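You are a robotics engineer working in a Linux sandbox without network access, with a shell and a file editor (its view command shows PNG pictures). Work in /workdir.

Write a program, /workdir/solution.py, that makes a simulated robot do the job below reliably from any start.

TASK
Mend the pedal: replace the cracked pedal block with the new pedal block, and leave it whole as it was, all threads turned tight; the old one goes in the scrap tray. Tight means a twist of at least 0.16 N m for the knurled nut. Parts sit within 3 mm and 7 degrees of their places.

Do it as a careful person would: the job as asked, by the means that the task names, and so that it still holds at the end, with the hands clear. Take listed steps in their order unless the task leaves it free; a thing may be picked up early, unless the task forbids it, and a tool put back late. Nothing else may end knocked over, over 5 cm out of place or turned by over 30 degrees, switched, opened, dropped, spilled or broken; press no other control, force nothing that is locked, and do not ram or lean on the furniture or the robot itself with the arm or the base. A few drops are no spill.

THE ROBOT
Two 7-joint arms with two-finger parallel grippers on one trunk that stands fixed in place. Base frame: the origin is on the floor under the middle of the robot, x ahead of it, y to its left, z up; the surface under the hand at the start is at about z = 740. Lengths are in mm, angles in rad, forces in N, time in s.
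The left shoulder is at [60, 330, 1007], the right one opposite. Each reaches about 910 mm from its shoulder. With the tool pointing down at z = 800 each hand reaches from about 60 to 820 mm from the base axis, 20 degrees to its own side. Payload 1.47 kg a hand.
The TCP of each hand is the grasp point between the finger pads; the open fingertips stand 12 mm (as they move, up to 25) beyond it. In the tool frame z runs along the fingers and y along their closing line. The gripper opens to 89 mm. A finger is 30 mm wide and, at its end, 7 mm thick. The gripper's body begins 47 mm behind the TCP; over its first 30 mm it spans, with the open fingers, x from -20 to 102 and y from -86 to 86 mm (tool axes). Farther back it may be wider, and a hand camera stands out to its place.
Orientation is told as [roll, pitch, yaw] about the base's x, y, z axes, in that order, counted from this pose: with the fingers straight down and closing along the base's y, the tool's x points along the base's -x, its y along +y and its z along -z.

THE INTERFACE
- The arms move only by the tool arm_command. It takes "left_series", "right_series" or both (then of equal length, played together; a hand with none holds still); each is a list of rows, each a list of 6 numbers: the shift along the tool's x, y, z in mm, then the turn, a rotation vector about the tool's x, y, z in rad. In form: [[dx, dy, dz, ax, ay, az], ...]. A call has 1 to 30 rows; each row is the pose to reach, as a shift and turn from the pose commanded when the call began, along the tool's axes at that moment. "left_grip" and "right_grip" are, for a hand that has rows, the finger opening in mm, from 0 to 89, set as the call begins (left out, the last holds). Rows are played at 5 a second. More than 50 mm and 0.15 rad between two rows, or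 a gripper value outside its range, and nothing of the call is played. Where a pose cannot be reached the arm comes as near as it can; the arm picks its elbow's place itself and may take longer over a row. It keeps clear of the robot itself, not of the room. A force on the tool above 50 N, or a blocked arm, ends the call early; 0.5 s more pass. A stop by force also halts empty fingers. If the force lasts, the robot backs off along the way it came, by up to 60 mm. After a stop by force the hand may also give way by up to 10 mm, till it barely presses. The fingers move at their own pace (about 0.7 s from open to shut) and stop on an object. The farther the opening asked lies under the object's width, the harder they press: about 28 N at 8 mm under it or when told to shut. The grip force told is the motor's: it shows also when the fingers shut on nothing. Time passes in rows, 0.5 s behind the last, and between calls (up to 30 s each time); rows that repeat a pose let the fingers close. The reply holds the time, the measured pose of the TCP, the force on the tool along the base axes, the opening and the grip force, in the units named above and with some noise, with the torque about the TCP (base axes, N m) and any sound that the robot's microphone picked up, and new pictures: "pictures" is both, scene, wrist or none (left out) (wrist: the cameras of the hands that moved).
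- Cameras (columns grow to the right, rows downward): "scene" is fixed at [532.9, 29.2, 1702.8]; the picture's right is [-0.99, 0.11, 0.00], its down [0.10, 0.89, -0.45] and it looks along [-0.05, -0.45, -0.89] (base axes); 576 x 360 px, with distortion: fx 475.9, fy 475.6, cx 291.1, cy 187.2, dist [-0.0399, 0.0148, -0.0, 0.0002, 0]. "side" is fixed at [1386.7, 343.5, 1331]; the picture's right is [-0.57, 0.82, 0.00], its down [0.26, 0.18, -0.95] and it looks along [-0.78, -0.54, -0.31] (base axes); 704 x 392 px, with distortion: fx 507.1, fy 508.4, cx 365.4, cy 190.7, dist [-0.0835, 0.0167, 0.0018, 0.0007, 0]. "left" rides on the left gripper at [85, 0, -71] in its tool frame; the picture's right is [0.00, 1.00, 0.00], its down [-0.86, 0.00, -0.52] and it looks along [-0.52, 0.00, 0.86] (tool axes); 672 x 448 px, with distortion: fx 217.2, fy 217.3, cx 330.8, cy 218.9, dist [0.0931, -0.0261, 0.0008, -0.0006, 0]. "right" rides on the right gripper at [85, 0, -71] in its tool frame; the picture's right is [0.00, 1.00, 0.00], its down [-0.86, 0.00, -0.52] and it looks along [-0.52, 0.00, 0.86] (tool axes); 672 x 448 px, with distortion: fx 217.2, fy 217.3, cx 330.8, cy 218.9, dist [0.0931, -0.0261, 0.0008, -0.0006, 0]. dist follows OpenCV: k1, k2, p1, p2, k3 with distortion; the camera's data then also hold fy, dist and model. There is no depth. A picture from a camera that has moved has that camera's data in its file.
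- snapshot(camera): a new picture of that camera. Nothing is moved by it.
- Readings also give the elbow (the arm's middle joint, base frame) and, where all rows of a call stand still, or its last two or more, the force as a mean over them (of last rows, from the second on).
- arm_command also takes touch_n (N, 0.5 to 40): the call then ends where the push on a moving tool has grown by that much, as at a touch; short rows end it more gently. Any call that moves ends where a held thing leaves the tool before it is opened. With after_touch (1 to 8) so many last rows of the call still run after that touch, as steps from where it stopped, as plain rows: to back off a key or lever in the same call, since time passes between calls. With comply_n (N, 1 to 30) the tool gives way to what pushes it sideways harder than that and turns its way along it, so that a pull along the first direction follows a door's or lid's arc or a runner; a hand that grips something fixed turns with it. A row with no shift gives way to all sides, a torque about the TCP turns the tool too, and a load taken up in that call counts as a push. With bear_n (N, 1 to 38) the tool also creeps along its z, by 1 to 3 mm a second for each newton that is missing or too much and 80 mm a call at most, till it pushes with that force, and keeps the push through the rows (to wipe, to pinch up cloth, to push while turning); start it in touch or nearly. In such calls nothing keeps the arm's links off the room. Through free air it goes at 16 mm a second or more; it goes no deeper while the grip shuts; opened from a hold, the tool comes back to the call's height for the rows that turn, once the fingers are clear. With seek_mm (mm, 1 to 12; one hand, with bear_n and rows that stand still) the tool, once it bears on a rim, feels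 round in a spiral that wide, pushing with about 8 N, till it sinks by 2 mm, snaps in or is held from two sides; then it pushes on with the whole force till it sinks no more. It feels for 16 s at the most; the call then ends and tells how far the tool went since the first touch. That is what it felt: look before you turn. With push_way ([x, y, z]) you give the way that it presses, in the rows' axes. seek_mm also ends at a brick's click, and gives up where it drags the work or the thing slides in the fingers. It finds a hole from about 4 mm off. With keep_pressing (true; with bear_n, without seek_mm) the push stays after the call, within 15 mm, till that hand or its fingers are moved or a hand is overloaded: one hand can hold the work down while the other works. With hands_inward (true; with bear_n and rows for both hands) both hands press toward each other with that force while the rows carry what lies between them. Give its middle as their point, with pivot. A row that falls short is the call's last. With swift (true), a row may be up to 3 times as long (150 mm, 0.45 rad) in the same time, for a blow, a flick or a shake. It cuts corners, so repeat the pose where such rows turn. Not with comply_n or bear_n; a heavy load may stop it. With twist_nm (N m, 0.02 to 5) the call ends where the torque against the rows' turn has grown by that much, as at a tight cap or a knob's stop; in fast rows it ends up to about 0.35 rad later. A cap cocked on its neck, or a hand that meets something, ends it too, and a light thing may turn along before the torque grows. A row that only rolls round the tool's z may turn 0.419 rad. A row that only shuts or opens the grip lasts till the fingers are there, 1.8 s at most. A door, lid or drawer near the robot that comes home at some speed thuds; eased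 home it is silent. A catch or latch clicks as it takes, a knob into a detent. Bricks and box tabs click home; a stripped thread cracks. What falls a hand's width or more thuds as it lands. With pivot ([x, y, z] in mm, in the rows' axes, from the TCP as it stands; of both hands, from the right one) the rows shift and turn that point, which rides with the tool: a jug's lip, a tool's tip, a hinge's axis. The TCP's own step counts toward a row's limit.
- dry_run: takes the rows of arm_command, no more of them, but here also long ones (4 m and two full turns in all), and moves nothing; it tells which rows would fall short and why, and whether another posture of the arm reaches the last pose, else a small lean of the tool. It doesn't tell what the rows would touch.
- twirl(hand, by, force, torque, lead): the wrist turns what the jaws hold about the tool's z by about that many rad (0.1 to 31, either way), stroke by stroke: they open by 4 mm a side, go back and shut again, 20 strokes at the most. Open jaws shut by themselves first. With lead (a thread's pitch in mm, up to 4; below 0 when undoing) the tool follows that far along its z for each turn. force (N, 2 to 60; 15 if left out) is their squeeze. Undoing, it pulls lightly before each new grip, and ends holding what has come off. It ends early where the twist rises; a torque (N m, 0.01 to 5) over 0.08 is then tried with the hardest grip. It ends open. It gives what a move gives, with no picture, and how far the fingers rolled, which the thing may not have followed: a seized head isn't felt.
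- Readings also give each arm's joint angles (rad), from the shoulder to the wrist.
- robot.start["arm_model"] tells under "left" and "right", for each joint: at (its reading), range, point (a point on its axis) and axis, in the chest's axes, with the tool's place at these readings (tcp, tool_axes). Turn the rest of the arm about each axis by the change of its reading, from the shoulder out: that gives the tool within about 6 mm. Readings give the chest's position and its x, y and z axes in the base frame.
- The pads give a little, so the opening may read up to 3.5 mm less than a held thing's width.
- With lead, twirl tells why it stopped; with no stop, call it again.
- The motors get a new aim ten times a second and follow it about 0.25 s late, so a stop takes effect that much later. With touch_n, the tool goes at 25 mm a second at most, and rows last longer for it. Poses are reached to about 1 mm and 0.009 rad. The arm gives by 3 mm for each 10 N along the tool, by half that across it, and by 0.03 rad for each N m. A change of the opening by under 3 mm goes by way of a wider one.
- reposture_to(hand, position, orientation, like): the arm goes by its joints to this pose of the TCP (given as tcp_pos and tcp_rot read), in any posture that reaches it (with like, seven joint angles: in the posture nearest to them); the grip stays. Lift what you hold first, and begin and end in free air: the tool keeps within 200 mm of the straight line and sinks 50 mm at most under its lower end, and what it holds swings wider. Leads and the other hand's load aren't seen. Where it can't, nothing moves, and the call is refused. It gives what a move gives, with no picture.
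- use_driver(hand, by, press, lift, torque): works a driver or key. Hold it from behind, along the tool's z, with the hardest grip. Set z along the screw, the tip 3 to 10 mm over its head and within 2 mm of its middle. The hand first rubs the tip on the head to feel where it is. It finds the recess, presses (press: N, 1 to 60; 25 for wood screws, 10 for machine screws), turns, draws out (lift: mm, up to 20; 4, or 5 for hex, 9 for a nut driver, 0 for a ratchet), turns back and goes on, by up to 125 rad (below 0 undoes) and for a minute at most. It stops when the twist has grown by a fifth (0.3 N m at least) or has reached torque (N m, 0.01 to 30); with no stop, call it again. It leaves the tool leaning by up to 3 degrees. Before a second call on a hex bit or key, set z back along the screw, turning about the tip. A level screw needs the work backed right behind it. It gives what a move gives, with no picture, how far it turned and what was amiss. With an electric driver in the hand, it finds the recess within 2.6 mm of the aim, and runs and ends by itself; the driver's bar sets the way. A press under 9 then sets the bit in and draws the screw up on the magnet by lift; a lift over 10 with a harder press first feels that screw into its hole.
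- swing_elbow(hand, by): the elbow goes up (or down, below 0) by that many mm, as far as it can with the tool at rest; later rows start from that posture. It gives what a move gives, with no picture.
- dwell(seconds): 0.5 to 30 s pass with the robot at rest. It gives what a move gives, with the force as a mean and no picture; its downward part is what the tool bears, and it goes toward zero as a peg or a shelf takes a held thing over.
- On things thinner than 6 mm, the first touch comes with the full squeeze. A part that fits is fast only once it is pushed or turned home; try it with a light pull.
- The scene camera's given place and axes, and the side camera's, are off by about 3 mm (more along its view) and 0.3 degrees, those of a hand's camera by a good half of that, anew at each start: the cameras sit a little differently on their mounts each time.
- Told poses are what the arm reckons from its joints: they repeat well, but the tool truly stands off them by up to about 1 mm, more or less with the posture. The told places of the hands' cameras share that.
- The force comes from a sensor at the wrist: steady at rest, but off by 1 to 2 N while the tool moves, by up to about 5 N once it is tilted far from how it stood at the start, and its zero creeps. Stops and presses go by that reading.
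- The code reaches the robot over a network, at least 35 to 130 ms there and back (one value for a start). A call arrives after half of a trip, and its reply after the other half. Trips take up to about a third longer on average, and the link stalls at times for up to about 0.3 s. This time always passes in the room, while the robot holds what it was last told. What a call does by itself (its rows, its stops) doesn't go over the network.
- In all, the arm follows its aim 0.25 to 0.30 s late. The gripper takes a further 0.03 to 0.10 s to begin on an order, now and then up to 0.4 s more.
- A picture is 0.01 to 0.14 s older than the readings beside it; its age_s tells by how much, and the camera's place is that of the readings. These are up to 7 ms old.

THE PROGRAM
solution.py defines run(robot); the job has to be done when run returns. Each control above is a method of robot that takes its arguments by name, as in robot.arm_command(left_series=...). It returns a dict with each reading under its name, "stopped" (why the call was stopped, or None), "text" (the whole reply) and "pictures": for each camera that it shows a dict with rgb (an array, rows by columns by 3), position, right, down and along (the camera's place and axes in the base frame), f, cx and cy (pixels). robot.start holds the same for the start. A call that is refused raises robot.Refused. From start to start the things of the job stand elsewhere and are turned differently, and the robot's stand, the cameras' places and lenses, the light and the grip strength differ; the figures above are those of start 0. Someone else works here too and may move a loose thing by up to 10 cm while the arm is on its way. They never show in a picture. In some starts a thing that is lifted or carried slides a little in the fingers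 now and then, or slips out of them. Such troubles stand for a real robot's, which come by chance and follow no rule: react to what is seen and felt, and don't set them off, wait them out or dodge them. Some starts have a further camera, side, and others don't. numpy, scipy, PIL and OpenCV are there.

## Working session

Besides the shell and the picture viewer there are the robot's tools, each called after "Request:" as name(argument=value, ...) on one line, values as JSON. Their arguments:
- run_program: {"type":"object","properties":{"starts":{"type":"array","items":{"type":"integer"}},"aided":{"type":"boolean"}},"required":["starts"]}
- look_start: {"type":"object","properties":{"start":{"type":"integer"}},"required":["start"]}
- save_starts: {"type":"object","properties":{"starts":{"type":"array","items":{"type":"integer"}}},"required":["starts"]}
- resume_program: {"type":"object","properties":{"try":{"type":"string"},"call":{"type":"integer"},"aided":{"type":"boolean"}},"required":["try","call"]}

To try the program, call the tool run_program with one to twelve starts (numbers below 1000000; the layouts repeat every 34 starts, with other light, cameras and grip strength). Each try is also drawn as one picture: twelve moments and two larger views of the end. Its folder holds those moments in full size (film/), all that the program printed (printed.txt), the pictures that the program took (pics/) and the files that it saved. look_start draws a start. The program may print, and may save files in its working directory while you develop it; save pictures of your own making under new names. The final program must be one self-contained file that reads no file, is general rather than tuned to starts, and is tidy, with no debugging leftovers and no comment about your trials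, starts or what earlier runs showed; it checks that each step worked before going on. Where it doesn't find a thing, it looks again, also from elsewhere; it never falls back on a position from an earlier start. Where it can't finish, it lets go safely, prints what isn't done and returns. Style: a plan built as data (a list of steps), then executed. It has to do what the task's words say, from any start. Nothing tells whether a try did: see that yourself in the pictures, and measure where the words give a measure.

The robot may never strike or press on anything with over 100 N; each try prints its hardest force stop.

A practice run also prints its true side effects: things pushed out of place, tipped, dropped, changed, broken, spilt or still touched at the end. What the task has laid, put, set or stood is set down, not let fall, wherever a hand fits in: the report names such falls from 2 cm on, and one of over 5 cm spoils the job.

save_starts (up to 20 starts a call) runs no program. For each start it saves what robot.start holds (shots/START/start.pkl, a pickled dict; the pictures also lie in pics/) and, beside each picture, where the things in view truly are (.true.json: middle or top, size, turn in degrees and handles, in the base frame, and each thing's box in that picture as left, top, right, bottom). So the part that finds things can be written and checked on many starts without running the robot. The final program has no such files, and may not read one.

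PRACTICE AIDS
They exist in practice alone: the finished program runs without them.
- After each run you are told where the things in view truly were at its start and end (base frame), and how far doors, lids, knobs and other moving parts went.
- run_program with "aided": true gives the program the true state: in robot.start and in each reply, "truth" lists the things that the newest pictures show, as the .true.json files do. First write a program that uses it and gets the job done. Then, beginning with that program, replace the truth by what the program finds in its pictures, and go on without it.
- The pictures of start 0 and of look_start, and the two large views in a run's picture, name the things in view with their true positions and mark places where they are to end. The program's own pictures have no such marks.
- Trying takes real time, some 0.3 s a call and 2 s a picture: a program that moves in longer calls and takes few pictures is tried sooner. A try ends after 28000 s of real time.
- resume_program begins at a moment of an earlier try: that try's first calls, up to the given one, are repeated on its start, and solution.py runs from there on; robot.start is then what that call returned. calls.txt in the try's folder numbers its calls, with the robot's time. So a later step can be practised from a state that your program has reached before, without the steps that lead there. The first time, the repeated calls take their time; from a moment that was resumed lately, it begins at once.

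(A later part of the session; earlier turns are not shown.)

```bash
cd /workdir && cat src/p4_job.py
```

```text
# ---------------------------------------------------------------- the job

class Job:
    """What is known of the bench, and the skills that the plan's steps are made of."""

    def __init__(self, robot):
        self.robot = robot
        self.arms = [Arm(robot, side) for side in ("left", "right")]
        self.centre = self.angle = self.table = self.tray = None
        self.views = []
        self.parts = {part.name: part for part in (
            Part("first nut", NUT, brassy, 0.85), Part("second nut", NUT, brassy, 0.85),
            Part("end plate", PLATE, steely, 0.95), Part("cracked block", BLOCK, dingy, 0.55),
            Part("new block", BLOCK, creamy, 0.85))}

    # ---- what stands where

    @property
    def load(self):
        return next((part for part in self.parts.values() if part.place == "hand"), None)

    def level(self, point, height):
        """The point at a height over the table."""
        return at_height(point, self.centre[2] + height)

    def seat(self, name):
        """Where a part's underside belongs on the pedal."""
        side, height = {"first nut": (1, NUT_SEAT), "second nut": (-1, NUT_SEAT), "end plate": (0, PLATE_SEAT),
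                        "cracked block": (-1, BLOCK_SEAT), "new block": (-1, BLOCK_SEAT)}[name]
        return self.level(self.centre + side * ROD_OFFSET * heading(self.angle), height)

    def floors(self):
        """The pedal's base and the tray's bottom as boxes: middle, turn, half sizes and the height of the top."""
        base = [(self.centre, self.angle, (66, 46), self.centre[2] + 12)]
        return base + ([(*self.tray, TRAY_HALF, self.centre[2] + TRAY_FLOOR)] if self.tray else [])

    def things(self, but=None):
        """Boxes round the pedal, its clamp and the parts that stand about."""
        tall = NUT_TOP if self.parts["end plate"].place == "pedal" else STUD_TOP
        pedal = [(self.centre, self.angle, half, self.centre[2] + top) for half, top in (((30, 34), 52), ((50, 15), tall))]
        return pedal + [(part.foot, part.turn, part.kind.half, part.top[2]) for part in self.parts.values()
                        if part.place in ("table", "tray") and part is not but]

    def obstacles(self, but=None):
        boxes = self.floors() + self.things(but)
        if self.tray:
            middle, turn = self.tray
            for across, (reach, run) in enumerate((TRAY_HALF, TRAY_HALF[::-1])):
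                normal = turn + across * np.pi / 2
                boxes += [(middle + side * reach * heading(normal), normal, (7, run + 7), self.centre[2] + TRAY_RIM)
                          for side in (-1, 1)]
        return boxes

    def floor_under(self, point):
        tops = [box[3] for box in self.floors() if prism_gap(at_height(point, 0)[None], *box)[0] < 0]
        return max(tops, default=self.centre[2])

    def room(self, points):
        """The radius of free table round the places under these points."""
        gaps = [prism_gap(points, centre, turn, half, np.inf) for centre, turn, half, _ in self.obstacles()]
        return np.minimum.reduce([self.table.bare(points), *gaps])

    def clearance(self, points, but=None, floor=0.0):
        """How far points that lie over the table, or over a higher floor, keep from all that rises above it."""
        if points[:, 2].min() < max(self.centre[2], floor) + 1:
            return 0.0
        gaps = [prism_gap(points, *box).min() for box in self.obstacles(but) if box[3] > floor]
        return min(*gaps, self.table.leaflet_gap(points).min())

    def look(self):
        """Takes a picture and notes the places of the loose things that it shows; returns those parts."""
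        view = self.arm.look()
        self.note_tray(view)
        return view, self.note_parts(view)

    def note_tray(self, view):
        middle, turn, share = see_tray(view, self.centre, 330)
        moved = self.tray is None or apart(middle, self.tray[0]) > 25
        if share > 0.8 or (moved and share > 0.4):
            self.tray = middle, turn

    def note_parts(self, view):
        seen = []
        for kind in (NUT, PLATE, BLOCK):
            parts = [part for part in self.parts.values() if part.kind is kind and part.place in ("table", "unseen")
                     and part.name != "cracked block"]
            if not parts:
                continue
            height = kind.holes[0][2]
            found = kind.see(view, self.level(view.origin, height), 300)
            pairs = sorted((apart(point, part.foot), k, n) for k, (point, _, _) in enumerate(found)
                           for n, part in enumerate(parts))
            taken = set()
            for distance, k, n in pairs:
                part, (point, turn, score) = parts[n], found[k]
                expected = part.place == "table" and distance < 5
                if k in taken or part in seen or score < kind.sure * (0.55 if expected else 1):
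                    continue
                if part.place == "unseen" or distance < 130:
                    turn = part.turn + wrap(turn - part.turn, 2 * np.pi / kind.turns) * (kind is not NUT)
                    part.put("table", self.level(point, 0), turned(UP, turn))
                    taken.add(k)
                    seen.append(part)
        return seen

    # ---- moving about

    def go(self, position, rotation, **options):
        if not self.arm.move(position, rotation, **options):
            self.check_load()
            raise Setback(f"the arm was stopped: {self.arm.stopped}")

    def travel_height(self):
        load, hang = self.load, FINGER_TIP
        if load:
            postures = self.arm.rotation, FINGERS_DOWN, load.setting_axes
            hang = max(hang, *(-(load.points @ axes[2]).min() for axes in postures))
        return self.centre[2] + NUT_TOP + 18 + hang

    def rise(self):
        arm, height = self.arm, self.travel_height()
        if arm.position[2] < height - 8:
            self.go(at_height(arm.aim, height), arm.aim_rotation, step=20)

    def travel(self, point, rotation, grip=None, height=0.0):
        """Rises, and goes to hover over a point; on the way the fingers point down."""
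        arm = self.arm
        self.rise()
        goal = at_height(point, max(self.travel_height(), self.centre[2] + height))
        swept = hand_points(arm.width)
        while goal[2] < self.centre[2] + 260 and min(
                self.table.leaflet_gap(at_height(place, goal[2]) + swept @ pointing_down(yaw).T).min()
                for place in (goal, arm.position) for yaw in np.arange(8) * np.pi / 4) < 10:
            goal[2] += 20
        if goal[2] > arm.position[2] + 15 and apart(goal, arm.position) > 5:
            self.go(at_height(arm.aim, goal[2]), arm.aim_rotation)
        if is_leaned(arm.rotation):
            self.go(arm.aim, pointing_down(yaw_of(arm.rotation)))
        if not arm.sweep(goal, pointing_down(yaw_of(rotation)) if is_leaned(rotation) else rotation, grip):
            self.check_load()
            raise Setback(f"the arm was stopped: {arm.stopped}")
        if is_leaned(rotation):
            self.go(goal, rotation)
        self.check_load()
        if not arm.is_at(*arm.within_reach(goal, rotation), 15):
            self.table.rule_out(point)
            raise Setback("the hand doesn't get to its place")

    def lower(self, position, rotation, guarded=25.0):
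        """Goes down to a pose, the last stretch feeling its way."""
        self.go(at_height(position, min(self.arm.aim[2], position[2] + guarded)), rotation, step=11)
        if guarded:
            self.go(position, rotation, step=5, touch_n=6)

    def feel_down(self, position, rotation, step=1.5, force=3.0):
        """Goes on down toward a pose; tells whether something was met."""
        met = not self.arm.move(position, rotation, step=step, touch_n=force)
        self.check_load()
        return met

    def handiest(self, point, yaw, turns, toward=0.0):
        """Of the yaws that are alike to a part, the one that brings the wrist nearest to an angle."""
        return min(yaw + np.arange(turns) * 2 * np.pi / turns,
                   key=lambda choice: abs(wrap(choice - self.arm.easy_yaw(point)) - toward))

    def lookouts(self, middle, spread):
        """A place and three more round it to look from, all in reach and before the leaflet."""
        shoulder, places = self.arm.shoulder, []
        for point in (middle, *(middle + spread * heading(self.arm.bearing(middle) + turn) for turn in (1.7, -1.7, np.pi))):
            point = self.level(shoulder + np.clip(apart(point, shoulder), 280, 660) * heading(self.arm.bearing(point)), 0)
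            places.append(point - max(30 - self.table.leaflet_gap(point[None])[0], 0) * self.table.to_leaflet)
        return places

    def hover_to_see(self, point, height=220.0):
        yaw = self.arm.easy_yaw(point)
        self.travel(point + 40 * heading(yaw), pointing_down(yaw), height=height)
        return self.look()

    # ---- holding things

    def has_hold(self, width):
        return -3.0 < self.arm.width - width < 2.0

    def check_load(self):
        part, arm = self.load, self.arm
        if part and not self.has_hold(part.width):
            seat = self.seat(part.name)
            if apart(arm.position, seat) < 6 and part.release is None:
                part.put("pedal", seat, turned(UP, self.angle))
            else:
                part.put("lost", self.level(arm.position, 0), STANDING)
            raise Setback(f"the {part.name} has left the fingers")

    def shut_on(self, part, width, leeway=0.0):
        """Shuts the fingers; they must stop at the width, or within a share of it."""
        self.arm.grip(0)
        if not self.has_hold(width) and abs(self.arm.width - width) > leeway * width:
            self.arm.grip(min(max(width, self.arm.width) + 14, 89))
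            part.put("lost", self.level(part.middle, 0), STANDING)
            raise Setback(f"the fingers missed the {part.name}")

    def take_hold(self, part):
        """Grips a standing part and notes how it sits between the fingers, which have centred it."""
        arm = self.arm
        self.shut_on(part, part.kind.width)
        if part.place == "table":
            view = arm.look()
            found = [find_bore(view, part.foot + part.axes @ hole, part.kind.hole_radius, 5) for hole in part.kind.holes]
            if min(contrast for _, contrast in found) > 0.25:
                holes_seen = np.array([point for point, _ in found])
                part.foot = at_height(holes_seen.mean(0), part.foot[2])
                if len(found) == 2:
                    part.axes = turned(UP, np.arctan2(*(holes_seen[1] - holes_seen[0])[1::-1]))
        if part.kind is BLOCK:
            yaw = yaw_of(arm.rotation)
            part.axes = turned(UP, yaw + np.round((part.turn - yaw) / (np.pi / 2)) * np.pi / 2)
        part.hold((part.foot - arm.position) @ arm.rotation * [1, 0, 1], arm.rotation.T @ part.axes, part.kind.width)

    def pose_for(self, part, place, yaw):
        """The tool's pose, at a yaw, that has the held part resting on a place."""
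        rotation = turned(UP, yaw - yaw_of(part.setting_axes)) @ part.setting_axes
        lowest = min((part.points @ rotation[2]).min(), (hand_points(part.width + 14) @ rotation[2]).min() - 2)
        return place - at_height(rotation @ part.middle, lowest), rotation

    def yaw_to_fit(self, part):
        """The tool's yaw that has the held part in line with the pedal."""
        return self.handiest(self.seat(part.name), self.angle + yaw_of(part.axes.T) * (part.kind is PLATE), 2)

    def let_go(self, part, place, spare=13):
        arm = self.arm
        part.put(place, arm.position + arm.rotation @ part.foot, arm.rotation @ part.axes)
        if place == "table":
            part.put("table" if part.release is None else "lost", self.level(part.foot, 0), turned(UP, part.turn))
        arm.grip(part.width + spare)
        self.go(arm.aim + (part.kind.depth + 8) * UP, arm.aim_rotation, step=10)

    def grip_pose(self, part, yaw, lean=0.0, depth=None):
        rotation = pointing_down(yaw, lean)
        depth = (depth or part.kind.depth) - 10 * abs(np.sin(lean))
        return part.top - depth * UP - FINGER_TIP * rotation[:, 2], rotation

    def best_grip(self, part):
        """The grip in reach that best keeps clear of the other things; leaned or shallow only where needed."""
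        kind, choices = part.kind, []
        hand = hand_points(kind.width + 14)
        depths = (kind.depth, 20, 12) if kind is BLOCK else (kind.depth,)
        for yaw in part.turn + np.pi / 2 * (kind is PLATE) + np.arange(kind.turns) * 2 * np.pi / kind.turns:
            twist = wrap(yaw - self.arm.easy_yaw(part.foot))
            for lean, depth in product((0, -0.15, 0.15, -0.3, 0.3, -0.45, 0.45), depths):
                position, rotation = self.grip_pose(part, yaw, lean, depth)
                if abs(twist) < 2.5 and self.arm.slack(position, rotation) > 6:
                    gap = self.clearance(position + hand @ rotation.T, part)
                    awkward = 45 + 60 * abs(lean) + kind.depth - depth if lean or depth < kind.depth else 0
                    if gap > 3:
                        choices.append((400 / min(gap, 40) + 5 * twist ** 2 + awkward, yaw, lean, depth))
        if not choices:
            part.place = "fallen"
            raise Setback(f"the {part.name} stands where the hand can't take it as usual")
        return min(choices)[1:]

    def search(self, part):
        """Looks for a standing part where it was last, then from places all round."""
        for point in self.lookouts(part.foot, 110):
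            if part in self.hover_to_see(point)[1]:
                return
            part.place = "unseen"
        part.place = "lost"
        raise Setback(f"the {part.name} isn't seen standing anywhere")

    def pick_up(self, part):
        """Takes a part from the table; tells whether it is held straight and deep."""
        opening = part.kind.width + 14
        for _ in range(4):
            yaw, lean, depth = self.best_grip(part)
            planned = part.foot.copy()
            position, rotation = self.grip_pose(part, yaw, lean, depth)
            self.travel(position, rotation, opening)
            for hover in (None, depth + 25):
                if hover:
                    self.lower(position + hover * UP, rotation, 0)
                turn = part.turn
                if part not in self.look()[1]:
                    self.search(part)
                    break
                if apart(part.foot, planned) > 8 or abs(part.turn - turn) > 0.2:
                    break
                yaw += part.turn - turn
                position, rotation = self.grip_pose(part, yaw, lean, depth)
            else:
                self.lower(position, rotation, depth + 25)
                self.take_hold(part)
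                self.go(position + 20 * UP, rotation, step=7)
                return not lean and depth == part.kind.depth
< truncated lines 297-537 >
...((wrap(self.angle + k * np.pi / 2 - arm.easy_yaw(self.centre)) for k in range(4)), key=abs)[:3]
        for twist in sorted(yaws):
            self.travel(self.centre, pointing_down(arm.easy_yaw(self.centre) + twist), 60, NUT_TOP + 52)
            view = arm.look()
            self.views.append(view)
            bores = see_pedal(view, self.level(self.centre, NUT_TOP), 60)
            if bores is not None:
                sightings.append((view, bores[np.argsort(bores @ heading(self.angle))]))
        if len(sightings) < 2:
            raise Setback("the nuts don't show from two sides")
        floor = self.touch_cap() - CAP_TOP
        if abs(floor - self.centre[2]) > 6:
            raise Setback("the pedal's cap isn't felt where it should be")
        middle, self.angle, arm.mount_error, misfit = fit_pedal(sightings, self.centre, self.angle, floor + NUT_TOP)
        self.centre = at_height(middle, floor)
        if misfit > 2.5:
            raise Setback("the views of the pedal disagree")
        for view in self.views:
            view.correct(arm.mount_error)

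    def find_cracked_block(self):
        """Turns the pedal's direction so that it points away from the darker block."""
        along = heading(self.angle)
        across = np.cross(UP, along)
        view = max(self.views[1:], key=lambda choice: abs((choice.origin - self.centre) @ across))
        face = self.level(self.centre + 12 * np.sign((view.origin - self.centre) @ across) * across, 85)
        patch = grid(face, 7, 1, np.column_stack([along, 3 * UP]))
        ahead, behind = (np.median(view.sample(patch + side * ROD_OFFSET * along)[..., LIGHT]) for side in (1, -1))
        if abs(ahead - behind) < 0.15:
            raise Setback("neither block looks cracked")
        self.angle += np.pi * (ahead < behind)
        for name in ("first nut", "second nut", "end plate", "cracked block"):
            self.parts[name].put("pedal", self.seat(name), turned(UP, self.angle))
            self.parts[name].turned_in = THREAD

    def survey_table(self):
        """Maps the bare table, and finds the new block and the tray."""
        self.table = TableMap(self.views, self.centre)
        block = self.parts["new block"]
        block.put("unseen", self.centre, STANDING)
        for view in self.views[::-1]:
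            self.note_tray(view)
            self.note_parts(view)
        if block.place == "unseen":
            self.search(block)
        for lookout in self.lookouts(self.centre, 140)[1:]:
            if not self.tray:
                self.hover_to_see(lookout, 280)
        if not self.tray:
            raise Setback("the scrap tray is nowhere to be seen")

    # ---- steps: the nuts

    def over_nut(self, nut, tips):
        """The tool's position over a nut's stud with the fingertips at a height."""
        return self.level(self.seat(nut.name), tips + FINGER_TIP)

    def reach_round_nut(self, nut, offset):
        """Brings the open fingers down round a seated nut, across the pedal but for offset, clear of the cap."""
        rotation = pointing_down(self.handiest(self.seat(nut.name), self.angle, 2) + offset)
        position = self.over_nut(nut, NUT_TOP - 11.5)
        self.travel(position, rotation, 31)
        self.lower(position, rotation, 20)

    def stroke(self, nut, sense, grip, rewind=True, **options):
        """Rolls the open fingers back, just above the cap, then turns the nut through the wrist's range."""
        arm = self.arm
        if rewind:
            position, _ = arm.within_reach(self.over_nut(nut, CAP_TOP + 2 - 0.4 * sense), pointing_down(0))
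            centred = arm.row_to(position, arm.aim_rotation)
            if not arm.roll(-sense * WRIST_RANGE - arm.twist, before=[STILL, centred], grip=30):
                raise Setback(f"the fingers caught: {arm.stopped}")
        twist = arm.twist
        arm.roll(sense * WRIST_RANGE - twist, 0.41 if rewind else 0.3, 1.0, [STILL], grip=grip, **options)
        if arm.width < NUT.width - 3:
            self.check_load()
            raise Setback(f"the {nut.name} isn't between the fingers")
        nut.turned_in -= arm.twist - twist
        return abs(arm.twist - twist)

    def comes_away(self, lift):
        """Pulls lightly at the held nut; tells whether it follows."""
        arm = self.arm
        return arm.move(arm.aim + lift * UP, arm.aim_rotation, step=1.5, touch_n=3.5) and self.has_hold(NUT.width)

    def unscrew(self, nut):
        """Ends with the nut in the hand, above its stud."""
        arm = self.arm
        self.reach_round_nut(nut, -0.6)
        self.shut_on(nut, NUT.width)
        arm.roll(1.2, step=0.2)
        while nut.turned_in > -THREAD:
            self.stroke(nut, 1, 12)
            hold = arm.position
            if nut.turned_in < 8 and self.comes_away(9):
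                nut.turned_in = 0.0
                return nut.hold([0, 0, hold[2] - self.centre[2] - STUD_TOP + 1.5], FINGERS_DOWN, NUT.width)
        raise Setback(f"the {nut.name} doesn't come off")

    def take_off_nut(self, name):
        nut = self.parts[name]
        if nut.place == "pedal":
            self.unscrew(nut)
        self.put_by(nut)

    def start_thread(self, nut):
        """Sets the held nut on its stud and turns it till a light pull doesn't lift it."""
        arm, seat = self.arm, self.seat(nut.name)
        yaw = arm.easy_yaw(seat) + 2.0
        self.bring_over_seat(nut, yaw)
        if not self.feel_down(*self.pose_for(nut, self.level(seat, NUT_SEAT + 1), yaw), 1.2):
            raise Setback(f"the {nut.name} doesn't meet its stud")
        arm.move(arm.aim - UP, arm.aim_rotation, hold=1)
        self.stroke(nut, -1, None, rewind=False, twist_nm=0.12)
        if self.comes_away(5):
            nut.turned_in = 0.0
            raise Setback(f"the {nut.name}'s thread hasn't caught")
        self.check_load()
        nut.put("pedal", seat, STANDING)

    def put_on_nut(self, name):
        nut, arm = self.parts[name], self.arm
        if nut.place == "pedal" and nut.turned_in < 3:
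            self.unscrew(nut)
        if nut.place == "pedal":
            self.reach_round_nut(nut, 0.0)
            self.shut_on(nut, NUT.width)
        else:
            self.fetch(nut)
            self.start_thread(nut)
        stops = 0
        for _ in range(18):
            angle = self.stroke(nut, -1, 18, twist_nm=0.07)
            stops = stops + 1 if arm.stopped else 0
            if stops > 1 and angle < 1.3:
                break
        arm.grip(31)
        if not 0.6 * THREAD < nut.turned_in < 2 * THREAD:
            nut.turned_in = 0.0
            raise Setback(f"the {name} doesn't come down on the plate")

    def tighten(self, name):
        nut = self.parts[name]
        for torque in (0.22, 0.22, 0.2, 0.19, 0.18, 0.175, 0.17, 0.17):
            self.reach_round_nut(nut, 0.65)
            self.arm.twirl(1.3, torque)
            tight = "rose to the torque" in str(self.arm.stopped)
            self.arm.grip(32)
            if tight:
                return
        raise Setback(f"the {name} doesn't get tight")

    # ---- steps: the plate and the blocks

    def lift_off(self, part):
        """Grips a part that sits on the pedal's rods, and draws it off them."""
        yaw = self.handiest(part.foot, self.angle + np.pi / 2 * (part.kind is PLATE), 2)
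        position, rotation = self.grip_pose(part, yaw)
        self.travel(position, rotation, part.kind.width + 11)
        self.lower(position, rotation, part.kind.depth + 14)
        self.take_hold(part)
        self.draw_off(part, position, rotation)

    def draw_off(self, part, position, rotation):
        """Lifts the held part gently off the rods, straight up from the tool's pose at its seat, or puts it back."""
        arm, seat = self.arm, self.seat(part.name)
        above = position + (self.level(seat, STUD_TOP + 6) - seat)
        if not arm.move(above, rotation, step=4, touch_n=10) or not self.has_hold(part.width):
            self.feel_down(position, rotation, 4.0, 6.0)
            part.put("pedal", seat, turned(UP, self.angle))
            arm.grip(part.width + 11)
            raise Setback(f"the {part.name} doesn't come off the rods")

    def take_off_plate(self, name):
        plate = self.parts[name]
        if plate.place == "pedal":
            self.lift_off(plate)
        self.put_by(plate)

    def take_off_block(self, name):
        if self.parts[name].place == "pedal":
            self.lift_off(self.parts[name])

    def scrap(self, name):
        block = self.parts[name]
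        self.take_off_block(name)
        if block.place != "hand":
            self.find_fallen(block)
            self.take_fallen(block, BLOCK.rests[:1] if block.axes[2, 2] > 0.9 else BLOCK.rests[1:])
        self.set_down(block, *self.bring_over_tray(block), "tray")
        self.rise()
        view, _ = self.look()
        if apart(self.tray[0], block.middle) > 40 or blueness(view.sample(circle(block.middle, 6))).mean() > 0.5:
            block.place = "lost"
            raise Setback(f"the {name} isn't seen in the tray")

    def bring_over_tray(self, part):
        """Follows the tray till the held part is close over its middle; gives that place and the tool's yaw."""
        arm, hand = self.arm, hand_points(38)

        def cost(twist):
            position, rotation = self.pose_for(part, middle, arm.easy_yaw(middle) + twist)
            gap = self.clearance(position + hand @ rotation.T, floor=middle[2])
            return 600 / np.clip(gap, 0.1, 40) + 3 * twist ** 2

        for _ in range(4):
            middle = self.level(self.tray[0], TRAY_FLOOR)
            yaw = arm.easy_yaw(middle) + min(np.arange(-2.0, 2.1, 0.25), key=cost)
            position, rotation = self.pose_for(part, middle, yaw)
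            self.travel(position, rotation)
            self.look()
            if apart(self.tray[0], middle) < 12:
                self.lower(position + 55 * UP, rotation, 0)
                self.look()
            if apart(self.tray[0], middle) < 12:
                return middle, yaw
        raise Setback("the scrap tray doesn't keep its place")

    def slide_on(self, part):
        """Threads the held part onto the rods and lowers it to its seat, feeling round wherever it catches.

        A part that has slid in the fingers meets its seat early: a low stop counts if feeling round leads no deeper.
        """
        arm, seat = self.arm, self.seat(part.name)
        yaw = self.yaw_to_fit(part)
        position, rotation = self.pose_for(part, seat, yaw)
        self.bring_over_seat(part, yaw)
        line, rods, caught = position, self.centre[2] + STUD_TOP - seat[2], np.inf
        for goal, step, force in [(rods - 7, 1.5, 3.0), (10, 3.5, 5.0), (10, 3.5, 7.0)] + [(-7, 1.5, 5.0)] * 3:
            target = at_height(line, position[2] + goal)
            if arm.position[2] > target[2] + 2 and self.feel_down(target, rotation, step, force):
                to_go = arm.position[2] - position[2]
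                if to_go > rods + 8:
                    part.foot = part.foot + [0, 0, to_go - rods]
                    raise Setback(f"the {part.name} has slid in the fingers")
                if to_go < 4 or caught - 2 < to_go < part.kind.depth - 3:
                    self.let_go(part, "pedal", 11)
                    return part.put("pedal", seat, turned(UP, self.angle))
                arm.command([STILL] * 2, bear_n=6, seek_mm=5)
                line, caught = arm.aim, to_go
                self.check_load()
        self.go(at_height(position, arm.aim[2]), rotation, step=2)
        self.draw_off(part, position, rotation)
        raise Setback(f"the {part.name} doesn't go down on the rods")

    def put_on(self, name):
        part = self.parts[name]
        if part.place == "pedal":
            self.lift_off(part)
        else:
            self.fetch(part)
        self.slide_on(part)
        if part.kind is PLATE and abs(self.touch_cap() - self.centre[2] - CAP_TOP) > 2.5:
            raise Setback("the end plate doesn't lie on the blocks")

    def check_and_withdraw(self):
        for yaw in (self.angle + np.pi / 2, self.angle):
            self.travel(self.centre, pointing_down(self.handiest(self.centre, yaw, 2)), 60, 210)
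            bores = see_pedal(self.arm.look(), self.level(self.centre, NUT_TOP), 60)
            if bores is not None and apart(bores.mean(0), self.centre) < 2:
                return
        raise Setback("the nuts don't sit as they did")

    def leave_safely(self):
        """Puts down what the hand holds, and lifts the hand clear."""
        if self.load:
            self.set_aside(self.load)
        elif self.table:
            self.arm.grip(max(self.arm.width, 31))
        if self.table:
            self.rise()


# ---------------------------------------------------------------- the plan

@dataclass(frozen=True)
class Step:
    """A step of the plan; the later ones can't be done without a vital one."""
    what: str
    skill: object
    arguments: tuple = ()
    vital: bool = True


PLAN = [
    Step("find the pedal", Job.find_pedal),
    Step("measure the pedal", Job.measure_pedal),
    Step("tell which block is cracked", Job.find_cracked_block),
    Step("find the new block, the tray and room on the table", Job.survey_table),
    Step("take off the first nut", Job.take_off_nut, ("first nut",)),
    Step("take off the second nut", Job.take_off_nut, ("second nut",)),
    Step("take off the end plate", Job.take_off_plate, ("end plate",)),
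    Step("take off the cracked block", Job.take_off_block, ("cracked block",)),
    Step("put the cracked block in the scrap tray", Job.scrap, ("cracked block",), vital=False),
    Step("put on the new block", Job.put_on, ("new block",)),
    Step("put on the end plate", Job.put_on, ("end plate",)),
    Step("screw on the second nut", Job.put_on_nut, ("second nut",)),
    Step("screw on the first nut", Job.put_on_nut, ("first nut",)),
    Step("tighten the first nut", Job.tighten, ("first nut",), vital=False),
    Step("tighten the second nut", Job.tighten, ("second nut",), vital=False),
    Step("check the pedal and lift the hand clear", Job.check_and_withdraw),
]
LET_GO = Step("let go safely", Job.leave_safely)
ATTEMPTS = 6


def attempt(job, step):
    """Runs a step until it has worked; tells whether it has."""
    for _ in range(ATTEMPTS):
        try:
            step.skill(job, *step.arguments)
            return True
        except (Setback, job.robot.Refused) as trouble:
            print(f"{step.what}: {trouble}")
    return False


def run(robot):
    job, undone = Job(robot), []
    for number, step in enumerate(PLAN):
        if not attempt(job, step):
            attempt(job, LET_GO)
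            undone += PLAN[number:] if step.vital else [step]
            if step.vital:
                break
    if undone:
        print("Not done:", "; ".join(step.what for step in undone))
    else:
        print("The pedal is mended, and the cracked block is in the scrap tray.")
```

Request:
resume_program(try="018_start167", call=256, aided=true)

```text
start 167: the program ran to its end; ended at 845 s after 121 calls; force stops 0; side effects: none; picture: runs/020_start167/film.png
truly, at the start (base frame, mm): pedal block middle [653.0, 30.0, 826.0], turned -135.0 degrees; pedal block middle [554.0, -38.0, 776.0], turned 7.0 degrees; pedal barrel middle [629.0, 7.0, 825.0], turned -135.0 degrees; pedal end plate middle [629.0, 7.0, 870.0], turned -135.0 degrees; knurled nut middle [653.0, 30.0, 874.0], turned -135.0 degrees; knurled nut middle [606.0, -16.0, 874.0], turned -135.0 degrees; cracked pedal block middle [606.0, -16.0, 826.0], turned -135.0 degrees; scrap tray top [484.0, -95.0, 744.0], turned -135.0 degrees; scrap tray middle [484.0, -95.0, 755.0], turned -135.0 degrees; leaflet middle [729.0, -146.0, 873.0], turned -137.0 degrees
truly, at the end (base frame, mm): pedal block middle [653.0, 30.0, 826.0], turned -135.0 degrees; pedal block middle [606.0, -17.0, 826.0], turned 45.0 degrees; pedal barrel middle [629.0, 7.0, 825.0], turned -135.0 degrees; pedal end plate middle [630.0, 7.0, 870.0], turned -135.0 degrees; knurled nut middle [653.0, 30.0, 874.0], turned 12.0 degrees; knurled nut middle [606.0, -16.0, 874.0], turned 22.0 degrees; cracked pedal block middle [476.0, -103.0, 780.0], turned 134.0 degrees; scrap tray top [484.0, -95.0, 744.0], turned -135.0 degrees; leaflet middle [729.0, -146.0, 873.0], turned -137.0 degrees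; scrap tray middle [484.0, -95.0, 755.0], turned -135.0 degrees; rubber pad middle [847.0, 239.0, 755.0], turned -135.0 degrees; saddle washer middle [803.0, 284.0, 758.0], turned -135.0 degrees; nose spacer middle [936.0, 150.0, 771.0], turned -135.0 degrees; saddle wing nut middle [758.0, 328.0, 760.0], turned -45.0 degrees; rubber pad middle [892.0, 284.0, 755.0], turned -135.0 degrees
first nut 47.0 0.22!(0.89)>18.0 0.22!(0.942)>16.0 0.22!(0.367)>15.0 0.22!(0.367)>15.0 0.22!(0.367)>14.0 0.26(1.292)>13.0 0.3(1.292)>13.0 0.3(1.292)>12.0
second nut 37.0 0.22!(0.017)>27.0 0.22!(0.175)>24.0 0.22!(0.017)>24.0 0.22!(0.017)>24.0 0.22!(0.017)>24.0 0.26!(0.297)>23.0 0.3(1.292)>22.0 0.3(1.292)>22.0
```

```bash
cd /workdir && sed -n 295,540p src/p4_job.py
```

```text
                self.go(position + 20 * UP, rotation, step=7)
                return not lean and depth == part.kind.depth
        raise Setback(f"the {part.name} doesn't keep its place")

    def free_spot(self, part):
        """A bare place near the pedal, and the tool's yaw, to put the held part down and take it again.

        A part that will still lie goes crosswise to the arm, where the hand can lean either way to stand it up.
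        """
        arm, choices = self.arm, []
        spots = grid(self.centre, 240, 12).reshape(-1, 3)
        spots = spots[np.linalg.norm(spots - self.centre, axis=1) < 240 - part.kind.half[0]]
        room = self.room(spots)
        reach = np.array([arm.slack(at_height(spot, self.travel_height()), pointing_down(0)) for spot in spots])
        costs = (0.15 * np.linalg.norm(spots - self.centre, axis=1) + 2 * np.maximum(part.kind.half[0] + 40 - room, 0)
                 + np.maximum(20 - reach, 0))
        hand = hand_points(part.width + 14)
        will_stand = (part.setting_axes @ part.axes)[2, 2] > 0.3
        for k in sorted(np.flatnonzero(room > part.kind.half[1] + 14), key=costs.take):
            for twist in np.arange(-1.5, 1.6, 0.5) if will_stand else (-1.5, 1.5):
                yaw = arm.easy_yaw(spots[k]) + twist
                position, rotation = self.pose_for(part, spots[k], yaw)
                margin = self.room(position + part.points @ rotation.T).min()
                if margin > 10 and arm.slack(position, rotation) > 6:
                    setting = position + hand @ rotation.T
                    taking = spots[k] + (part.kind.height - part.kind.depth + FINGER_TIP) * UP + hand @ pointing_down(yaw).T
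                    gap = min(self.clearance(setting), self.clearance(taking))
                    over_unknown = np.sum((self.table.bare(setting) == 0) & (setting[:, 2] < spots[k][2] + 50))
                    if gap > 8:
                        choices.append((costs[k] + 600 / min(gap, 40) + 300 / min(margin, 30) + 3 * twist ** 2
                                        + 1.5 * over_unknown, k, yaw))
            if len(choices) > 120:
                break
        if not choices:
            raise Setback(f"there is no room for the {part.name}")
        _, k, yaw = min(choices)
        return spots[k], yaw

    def set_down(self, part, spot, yaw, place):
        position, rotation = self.pose_for(part, spot, yaw)
        self.lower(position + (part.kind.depth + 6) * UP, rotation, 0)
        if not self.feel_down(position - 8 * UP, rotation, 2.5):
            self.table.rule_out(spot)
            raise Setback(f"nothing is felt under the {part.name}")
        self.let_go(part, place)

    def set_aside(self, part):
        spot, yaw = self.free_spot(part)
        self.travel(*self.pose_for(part, spot, yaw))
        self.look()
        if self.room(spot[None])[0] < part.kind.half[1] + 8:
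            raise Setback(f"the place for the {part.name} is no longer free")
        self.set_down(part, spot, yaw, "table")

    def put_by(self, part):
        """Ends with the part standing on the table, wherever and however it is now."""
        for _ in range(5):
            if part.place == "hand":
                self.set_aside(part)
            if part.place == "unseen":
                self.search(part)
            if part.place == "lost":
                self.find_fallen(part)
            if part.place == "table":
                return
            self.take_fallen(part, part.kind.rests)
        raise Setback(f"the {part.name} doesn't stay standing")

    def fetch(self, part):
        """Ends with the part straight in the hand, after taking a new grip at a free place if need be."""
        for _ in range(3):
            self.put_by(part)
            if self.pick_up(part):
                return
        raise Setback(f"the {part.name} can't be gripped straight")

    # ---- parts that have fallen

    def look_round(self, point, lowest):
        """Views of a point from three sides, from as little above a height as the things round it allow."""
        views, hand = [], hand_points(60)
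        for twist in (-1.9, 0.0, 1.9):
            rotation = pointing_down(self.arm.easy_yaw(point) + twist)
            self.travel(point, rotation, 60, lowest)
            for height in np.arange(lowest, self.arm.position[2] - self.centre[2] - 15, 15):
                if self.clearance(self.level(point, height) + hand @ rotation.T) > 15:
                    self.lower(self.level(point, height), rotation)
                    break
            views.append(self.arm.look())
        return views

    def silhouettes(self, views, part):
        known = [self.level(middle, 0) + cuboid(*half, top - self.centre[2]) @ turned(UP, turn).T
                 for middle, turn, half, top in self.things(part)]
        return Silhouettes(views, part, known)

    def could_hold(self, points, last):
        """Whether a fallen part could lie there, in reach: where the table was bare, at the pedal or in the tray."""
        near = [prism_gap(points, *box) < 45 for box in self.floors() + [(last, 0.0, (20, 20), last[2])]]
        reach = np.linalg.norm((points - self.arm.shoulder)[:, :2], axis=1)
        open_to_hand = (reach > 180) & (reach < 780) & (self.table.leaflet_gap(points) > 22)
        return np.any([self.table.bare(points) > 0, *near], axis=0) & open_to_hand

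    def find_fallen(self, part):
        """Looks for a part that may lie in any way: first from high up, then closely at the likeliest places."""
        last, tried = self.level(part.foot, 0), []
        for lookout in self.lookouts(last, 180):
            far = self.silhouettes(self.look_round(lookout, 220), part)
            spots = [last, *far.spots(lookout, lambda points: self.could_hold(points, last))]
            for score, foot, axes in sorted((far.fit(spot, self.floor_under) for spot in spots), key=lambda fit: -fit[0]):
                guess = replace(part, foot=foot, axes=axes)
                untried = all(apart(guess.middle, place) > 25 for place in tried)
                if score > 0.75 * part.sure and untried and self.could_hold(guess.middle[None], last)[0]:
                    tried.append(guess.middle)
                    if self.confirm_fallen(part, guess):
                        return
        raise Setback(f"the {part.name} is nowhere to be seen")

    def confirm_fallen(self, part, guess):
        """Looks closely and notes the part's pose, if it is there. Only a low view tells a nut's ends apart."""
        table = self.centre[2]
        views = self.look_round(guess.middle, guess.points[:, 2].max() - table + 48)
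        score, foot, axes = self.silhouettes(views, part).fit(guess.middle, self.floor_under)
        if score > part.sure:
            part.put("fallen", foot, axes)
            certain = part.kind is not NUT or min(view.origin[2] for view in views) < table + 165
            if certain and axes[2, 2] > 0.99 and foot[2] < table + 3:
                part.put("table", self.level(foot, 0), turned(UP, part.turn))
        return score > part.sure

    def grips_on(self, part):
        """The grips on a fallen part that keep clear of other things: cost, pose, opening, and the part as held."""
        floor = self.floor_under(part.middle)
        flattest = min(abs(part.axes[2] @ line) for _, line, _ in part.kind.holds)
        openings = ((16, 0.0), (9, 0.0), (16, -0.22), (16, 0.22))
        for pose, (own_point, own_line, width), side, (spare, skew) in product(
                part.alike_poses(), part.kind.holds, (-1, 1), openings):
            point, line = pose.foot + pose.axes @ own_point, pose.axes @ own_line
            yaw = np.arctan2(line[1], line[0]) + side * np.pi / 2 + skew
            twist = wrap(yaw - self.arm.easy_yaw(point))
            if abs(line[2]) > flattest + 0.1 or abs(twist) > 2.85:
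                continue
            squared = turned(heading(yaw), side * np.arcsin(line[2])) @ turned(UP, skew) @ pose.axes
            for lean, shift in product(np.arange(-6, 7) * 0.09, (0, -9, 9)):
                rotation = pointing_down(yaw, lean)
                tips = point + shift * rotation[:, 0]
                depth = min(8.0, (tips[2] - floor - 2 - 15 * abs(np.sin(lean))) / np.cos(lean))
                depth = min(depth, 4.0) if own_point[2] > 0.95 * part.kind.height else depth
                position = tips + (depth - FINGER_TIP) * rotation[:, 2]
                if depth < 4 or self.arm.slack(position, rotation) < 6:
                    continue
                gap = self.clearance(position + hand_points(width + spare) @ rotation.T, part, floor)
                if gap > 1.2:
                    held = replace(part)
                    held.hold((point - squared @ own_point - position) @ rotation, rotation.T @ squared, width)
                    awkward = 3 * twist ** 2 + 20 * abs(lean) + 5 * abs(shift) + 150 * abs(skew) + 500 / spare
                    insecure = 100 / depth + width + 0.3 * np.linalg.norm(point - part.middle)
                    yield 400 / min(gap, 30) + awkward + insecure, (position, rotation), width + spare, held

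    def best_way_to_take(self, part, rests):
        """The grip on a fallen part that lets it be set down at the best of these tilts."""
        best = np.inf, None
        for cost, pose, opening, held in sorted(self.grips_on(part), key=lambda grip: grip[0]):
            if cost < best[0]:
                more, held.release = release_for(held, pose[1], rests)
                if cost + more < best[0]:
                    best = cost + more, (pose, opening, held)
        return best

    def take_fallen(self, part, rests):
        _, way = self.best_way_to_take(part, rests)
        over = part.points[:, 2].max() - self.floor_under(part.middle) + 8
        part.place = "lost"
        if way is None:
            raise Setback(f"the hand has no way to the {part.name}")
        (position, rotation), opening, held = way
        self.travel(position, rotation, opening)
        self.lower(position + over * UP, rotation, 0)
        if self.feel_down(position, rotation, 2.5, 5.0) and self.arm.position[2] > position[2] + 3:
            raise Setback(f"the fingers don't get down round the {part.name}")
        self.shut_on(part, held.width, 0.45)
        part.hold(held.foot, held.axes, self.arm.width, held.release)
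        self.go(position + 20 * UP, rotation, step=7)

    # ---- at the pedal

    def bring_over_seat(self, part, yaw):
        """Holds the part so high over the rods that it clears them even if it has slid in the fingers."""
        pose = self.pose_for(part, self.level(self.seat(part.name), STUD_TOP + part.kind.depth), yaw)
        self.travel(*pose)
        self.lower(*pose, 0)

    def touch_cap(self):
        """The height of the end plate's cap, as the fingertips feel it."""
        rotation = pointing_down(self.handiest(self.centre, self.angle, 2))
        cap = self.level(self.centre, CAP_TOP + FINGER_TIP)
        self.travel(cap, rotation, 10)
        self.lower(cap + 14 * UP, rotation, 0)
        self.feel_down(cap + 5 * UP, rotation, 4.0) or self.feel_down(cap - 8 * UP, rotation, 1.0)
        felt = self.arm.position[2] - FINGER_TIP if self.arm.stopped else -np.inf
        self.rise()
        return felt

    # ---- steps: finding things

    def use(self, arm):
        """Works with this arm from here on, with the other one out of its way."""
        for other in self.arms:
            if other is not arm:
                other.move(at_height(other.shoulder + [220, 0, 0], TABLE + 420), other.rotation)
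                arm.reading = other.reading
        self.arm = arm

    def find_pedal(self):
        views = [View(picture, name in ("left", "right")) for name, picture in self.robot.start["pictures"].items()]
        for lookout in ((450, 400), (450, -400), (550, 50), None):
            for centre, _, _ in pedal_candidates(views, np.array([450, 0, 0]), 750, 2.5):
                arm = min(self.arms, key=lambda choice: apart(choice.shoulder, centre))
                if 250 < apart(arm.shoulder, centre) < 760:
                    view = self.look_from_above(arm, centre)
                    bores = see_pedal(view, at_height(centre, TABLE + NUT_TOP), 110)
                    if bores is not None:
                        self.centre = at_height(bores.mean(0), TABLE)
                        self.angle = np.arctan2(*(bores[1] - bores[0])[1::-1])
                        self.views = [view]
                        self.table = TableMap(self.views, self.centre)
                        return
            if lookout:
                arm = min(self.arms, key=lambda choice: apart(choice.shoulder, lookout))
                views = [self.look_from_above(arm, lookout, 380),
                         View(self.robot.snapshot(camera="scene")["pictures"]["scene"])]
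        raise Setback("the pedal is nowhere to be seen")

    def look_from_above(self, arm, point, height=300):
        self.use(arm)
        if not arm.sweep(at_height(point, TABLE + height), pointing_down(arm.easy_yaw(point))):
            raise Setback(f"the arm was stopped: {arm.stopped}")
        return arm.look()

    def measure_pedal(self):
        """Sees the pedal from several sides, which also shows how the camera sits, and feels its height."""
        arm, sightings, shades = self.arm, [], []
        yaws = sorted((wrap(self.angle + k * np.pi / 2 - arm.easy_yaw(self.centre)) for k in range(4)), key=abs)[:3]
        for twist in sorted(yaws):
            self.travel(self.centre, pointing_down(arm.easy_yaw(self.centre) + twist), 60, NUT_TOP + 52)
            view = arm.look()
```

Request:
resume_program(try="018_start168", call=415, aided=true)

```text
start 168: the program ran to its end; ended at 1159 s after 118 calls; force stops 2, the hardest at 59 N; side effects: none; picture: runs/021_start168/film.png
truly, at the start (base frame, mm): pedal block middle [582.0, 101.0, 826.0], turned -135.0 degrees; pedal block middle [457.0, 162.0, 776.0], turned -130.0 degrees; pedal barrel middle [559.0, 78.0, 825.0], turned -135.0 degrees; pedal end plate middle [559.0, 78.0, 870.0], turned -135.0 degrees; knurled nut middle [582.0, 101.0, 874.0], turned -135.0 degrees; knurled nut middle [535.0, 54.0, 874.0], turned -135.0 degrees; cracked pedal block middle [535.0, 54.0, 826.0], turned -135.0 degrees; scrap tray top [400.0, -23.0, 744.0], turned -140.0 degrees; scrap tray middle [400.0, -23.0, 755.0], turned -140.0 degrees; leaflet middle [720.0, -15.0, 873.0], turned -136.0 degrees
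truly, at the end (base frame, mm): pedal block middle [582.0, 101.0, 826.0], turned -135.0 degrees; pedal block middle [536.0, 54.0, 826.0], turned -45.0 degrees; pedal barrel middle [559.0, 78.0, 825.0], turned -135.0 degrees; pedal end plate middle [558.0, 77.0, 870.0], turned -135.0 degrees; knurled nut middle [582.0, 101.0, 874.0], turned 76.0 degrees; knurled nut middle [535.0, 54.0, 874.0], turned 62.0 degrees; cracked pedal block middle [390.0, -34.0, 780.0], turned -142.0 degrees; scrap tray top [400.0, -23.0, 744.0], turned -140.0 degrees; leaflet middle [720.0, -15.0, 873.0], turned -136.0 degrees; scrap tray middle [400.0, -23.0, 755.0], turned -140.0 degrees; rubber pad middle [776.0, 310.0, 755.0], turned -135.0 degrees; saddle washer middle [732.0, 354.0, 758.0], turned -135.0 degrees; nose spacer middle [865.0, 221.0, 771.0], turned -135.0 degrees; saddle wing nut middle [687.0, 399.0, 760.0], turned -45.0 degrees; rubber pad middle [822.0, 355.0, 755.0], turned -135.0 degrees
first nut 88.0 0.22!(0.157)>81.0 0.22!(0.279)>79.0 0.22!(0.297)>79.0 0.22!(0.279)>78.0 0.22!(0.279)>78.0 0.26!(0.349)>78.0 0.3(1.292)>77.0 0.3!(0.803)>76.0
second nut 95.0 0.22!(0.332)>68.0 0.22!(0.0)>65.0 0.22!(0.017)>65.0 0.22!(0.017)>65.0 0.22!(0.017)>64.0 0.26!(0.017)>64.0 0.3(1.292)>63.0 0.3(1.292)>62.0
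```

```bash
cd /workdir && cat src/p0_head.py src/p2_arm.py && cat build.sh
```

```text
"""Mend the pedal: swap the cracked block for the new one and screw the pedal together again.

Lengths are in mm and angles in rad. Positions are in the robot's base frame.
"""
from dataclasses import dataclass, replace
from functools import lru_cache
from itertools import product

import cv2
import numpy as np
from scipy import ndimage
from scipy.optimize import least_squares
from scipy.spatial.transform import Rotation

UP = np.array([0.0, 0.0, 1.0])
TABLE = 740.0

# The pedal and its parts; heights count from the table.
ROD_OFFSET = 33.0
BLOCK_SEAT = 50.0
PLATE_SEAT = 122.0
NUT_SEAT = 125.0
STUD_TOP = 133.0
CAP_TOP = 137.0
NUT_TOP = 143.0
THREAD = 12 * np.pi
TRAY_HALF = np.array([55.0, 75.0])
TRAY_FLOOR = 4.0
TRAY_RIM = 30.0


def wrap(angle, period=2 * np.pi):
    return (angle + period / 2) % period - period / 2


def heading(angle):
    return np.array([np.cos(angle), np.sin(angle), 0.0])


def turned(axis, angle):
    return Rotation.from_rotvec(np.multiply(axis, angle)).as_matrix()


def turn_between(first, second):
    """The rotation vector, in the base frame, that takes one set of axes to another."""
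    return Rotation.from_matrix(second @ first.T).as_rotvec()


def at_height(point, z):
    return np.array([point[0], point[1], z], float)


def apart(a, b):
    return float(np.hypot(a[0] - b[0], a[1] - b[1]))


# ---------------------------------------------------------------- the arm

FINGER_TIP = 25.0
FINGERS_DOWN = np.diag([-1.0, 1.0, -1.0])
WRIST_RANGE = 2.65
STILL = np.zeros(6)


class Setback(Exception):
    """A step didn't work out; it may be tried again."""


def pointing_down(yaw, lean=0.0):
    """The tool's axes with the fingers down, leaned about their closing line."""
    return turned(UP, yaw) @ turned([0, 1, 0], lean) @ FINGERS_DOWN


def yaw_of(rotation):
    return np.arctan2(-rotation[0, 1], rotation[1, 1])


def is_leaned(rotation):
    return rotation[2, 2] > -0.98


@lru_cache(maxsize=32)
def hand_points(opening):
    """Points on the outside of the hand, in the tool's axes."""
    gap = opening / 2
    finger = [(-15, 15, gap, gap + 8, 0, FINGER_TIP), (-15, 15, gap, gap + 13, -16, 0),
              (-12, 12, gap, gap + 20, -35, -16), (-8, 8, gap, gap + 32, -47, -33), (-8, 8, gap, gap + 43, -92, -45)]
    body = [(-23, 23, -54, 54, -70, -47), (-36, 36, -55, 55, -150, -70), (-59, -36, -21, 21, -121, -79),
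            (36, 107, -15, 15, -125, -61), (-50, 50, -50, 50, -290, -150)]
    mirrored = [(x0, x1, -y1, -y0, z0, z1) for x0, x1, y0, y1, z0, z1 in finger]
    points = []
    for box in np.reshape(finger + mirrored + body, (-1, 3, 2)):
        ticks = [np.linspace(low, high, int((high - low) / 14) + 2) for low, high in box]
        cells = np.stack(np.meshgrid(*ticks), -1).reshape(-1, 3)
        points.append(cells[((cells == box[:, 0]) | (cells == box[:, 1])).any(1)])
    return np.vstack(points)


class Arm:
    """One arm, moved by poses in the base frame."""

    def __init__(self, robot, side):
        self.robot, self.side, self.reading = robot, side, robot.start
        self.sense = 1 if side == "left" else -1
        shoulder = robot.start["arm_model"][side]["point"][0]
        self.shoulder = np.add(robot.start["chest position"], np.dot(shoulder, robot.start["chest axes"]))
        self.mount_error = np.zeros(6)
        self.take_aim(1.0)

    @property
    def position(self):
        return np.array(self.reading[self.side + "_tcp_pos"], float)

    @property
    def rotation(self):
        return Rotation.from_euler("xyz", self.reading[self.side + "_tcp_rot"]).as_matrix() @ FINGERS_DOWN

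    @property
    def width(self):
        return self.reading[self.side + "_gripper_width"]

    @property
    def twist(self):
        """The last joint's angle, counted anticlockwise from above."""
        return self.sense * self.reading[self.side + "_joint angles"][6]

    @property
    def stopped(self):
        return self.reading.get("stopped")

    def look(self):
        return View(self.robot.snapshot(camera=self.side)["pictures"][self.side], True, self.mount_error)

    def bearing(self, point):
        return np.arctan2(point[1] - self.shoulder[1], point[0] - self.shoulder[0])

    def easy_yaw(self, point):
        """The yaw that has the wrist near the middle of its range over a point."""
        return self.bearing(point) + np.pi

    def slack(self, position, rotation):
        """How far a pose lies inside the reach: the wrist's bend sits 247 behind the TCP and 76 beside the tool."""
        to_wrist = position - 247 * rotation[:, 2] - self.shoulder
        along = to_wrist @ rotation[:, 2]
        return 649 - np.hypot(along, np.linalg.norm(to_wrist - along * rotation[:, 2]) - 76)

    def within_reach(self, position, rotation):
        """The pose, tipped outward about the fingers' ends by as little as the reach asks for."""
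        pivot = position + 20 * rotation[:, 2]
        axis = np.cross(heading(self.bearing(position)), UP)
        for tip in np.arange(0.0, 0.7, 0.004):
            tipped = turned(axis, tip) @ rotation
            if self.slack(pivot - 20 * tipped[:, 2], tipped) >= 5:
                return pivot - 20 * tipped[:, 2], tipped
        raise Setback("a place is out of reach")

    def take_aim(self, share):
        """Moves the reckoning of the commanded pose toward the measured one; rows count from the commanded pose."""
        if share < 1:
            self.aim = self.aim + share * (self.position - self.aim)
            self.aim_rotation = turned(turn_between(self.aim_rotation, self.rotation), share) @ self.aim_rotation
        else:
            self.aim, self.aim_rotation = self.position, self.rotation
        self.doubt = max(share / (1 + share), 0.15)

    def command(self, rows, grip=None, **options):
        """Plays rows; tells whether they ran to their end."""
        options[self.side + "_series"] = np.asarray(rows, float).tolist()
        if grip is not None:
            options[self.side + "_grip"] = float(grip)
        self.reading = self.robot.arm_command(**options)
        self.aim = self.aim + self.aim_rotation @ rows[-1][:3]
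        self.aim_rotation = self.aim_rotation @ turned(rows[-1][3:], 1)
        if self.stopped or "bear_n" in options or not self.is_at(self.aim, self.aim_rotation):
            self.take_aim(1.0)
        elif np.linalg.norm(self.reading[self.side + "_force"]) < 1.5:
            self.take_aim(self.doubt)
        return not self.stopped

    def is_at(self, position, rotation, within=4.0):
        """Whether the TCP, and a point 100 mm from it, stand within so much of a pose."""
        turn = np.linalg.norm(turn_between(rotation, self.rotation))
        return max(np.linalg.norm(position - self.position), 100 * turn) < within

    def grip(self, opening):
        self.command([STILL], opening)

    def move(self, position, rotation, step=40.0, swing=None, hold=0, grip=None, **options):
        """Goes straight to a pose; swing is the way round the vertical, where the shorter one won't do."""
        start, start_rotation = self.aim, self.aim_rotation
        position, rotation = self.within_reach(position, rotation)
        if swing is None:
            swing = wrap(yaw_of(rotation) - yaw_of(start_rotation))
        rest = turn_between(start_rotation, turned(UP, -swing) @ rotation)
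        count = int(max(np.linalg.norm(position - start) / step, (abs(swing) + np.linalg.norm(rest)) / 0.13)) + 1
        shares = np.r_[np.arange(1, count + 1) / count, np.ones(hold)]
        for first in range(0, len(shares), 24):
            rows = [self.row_to(start + share * (position - start),
                                turned(UP, share * swing) @ turned(rest, share) @ start_rotation)
                    for share in shares[first:first + 24]]
            if not self.command(rows, grip, **options):
                return False
        return True

    def row_to(self, position, rotation):
        return np.r_[(position - self.aim) @ self.aim_rotation, turn_between(self.aim_rotation, rotation) @ self.aim_rotation]

    def roll(self, angle, step=0.41, lead=0.0, before=(), **options):
        """Rolls anticlockwise from above, rising by lead for each turn, after the rows given in before."""
        rows = list(before)
        start = rows[-1] if rows else np.zeros(6)
        count = int(abs(angle) / step) + 1
        rows += [start - np.array([0, 0, lead / (2 * np.pi), 0, 0, 1]) * angle * (k + 1) / count for k in range(count)]
        return self.command(rows, **options)

    def sweep(self, position, rotation, grip=None):
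        """Goes to a pose through free air, the way round that keeps the wrist inside its range."""
        sideways = wrap(self.bearing(position) - self.bearing(self.position))
        swing = min(wrap(yaw_of(rotation) - yaw_of(self.rotation)) + np.array([-2, 0, 2]) * np.pi,
                    key=lambda angle: abs(self.twist + angle - sideways))
        early = np.clip(self.twist + swing, -WRIST_RANGE, WRIST_RANGE) - self.twist
        if abs(early) > 0.5 and self.rotation[2, 2] < -0.97:
            yaw = yaw_of(self.rotation)
            if not self.roll(early, grip=grip):
                return False
            swing -= early + wrap(yaw_of(self.rotation) - yaw - early)
        return self.move(position, rotation, swing=swing, grip=grip)

    def twirl(self, angle, torque):
        self.reading = self.robot.twirl(hand=self.side, by=angle, force=30, torque=torque, lead=1.0)
        self.take_aim(1.0)
#!/bin/bash
cd /workdir/src
if [ "$1" = final ]; then cat p?_*.py > ../solution.py; else cat p?_*.py dbg.py > ../solution.py; fi
python -m py_compile ../solution.py && wc -l ../solution.py
```

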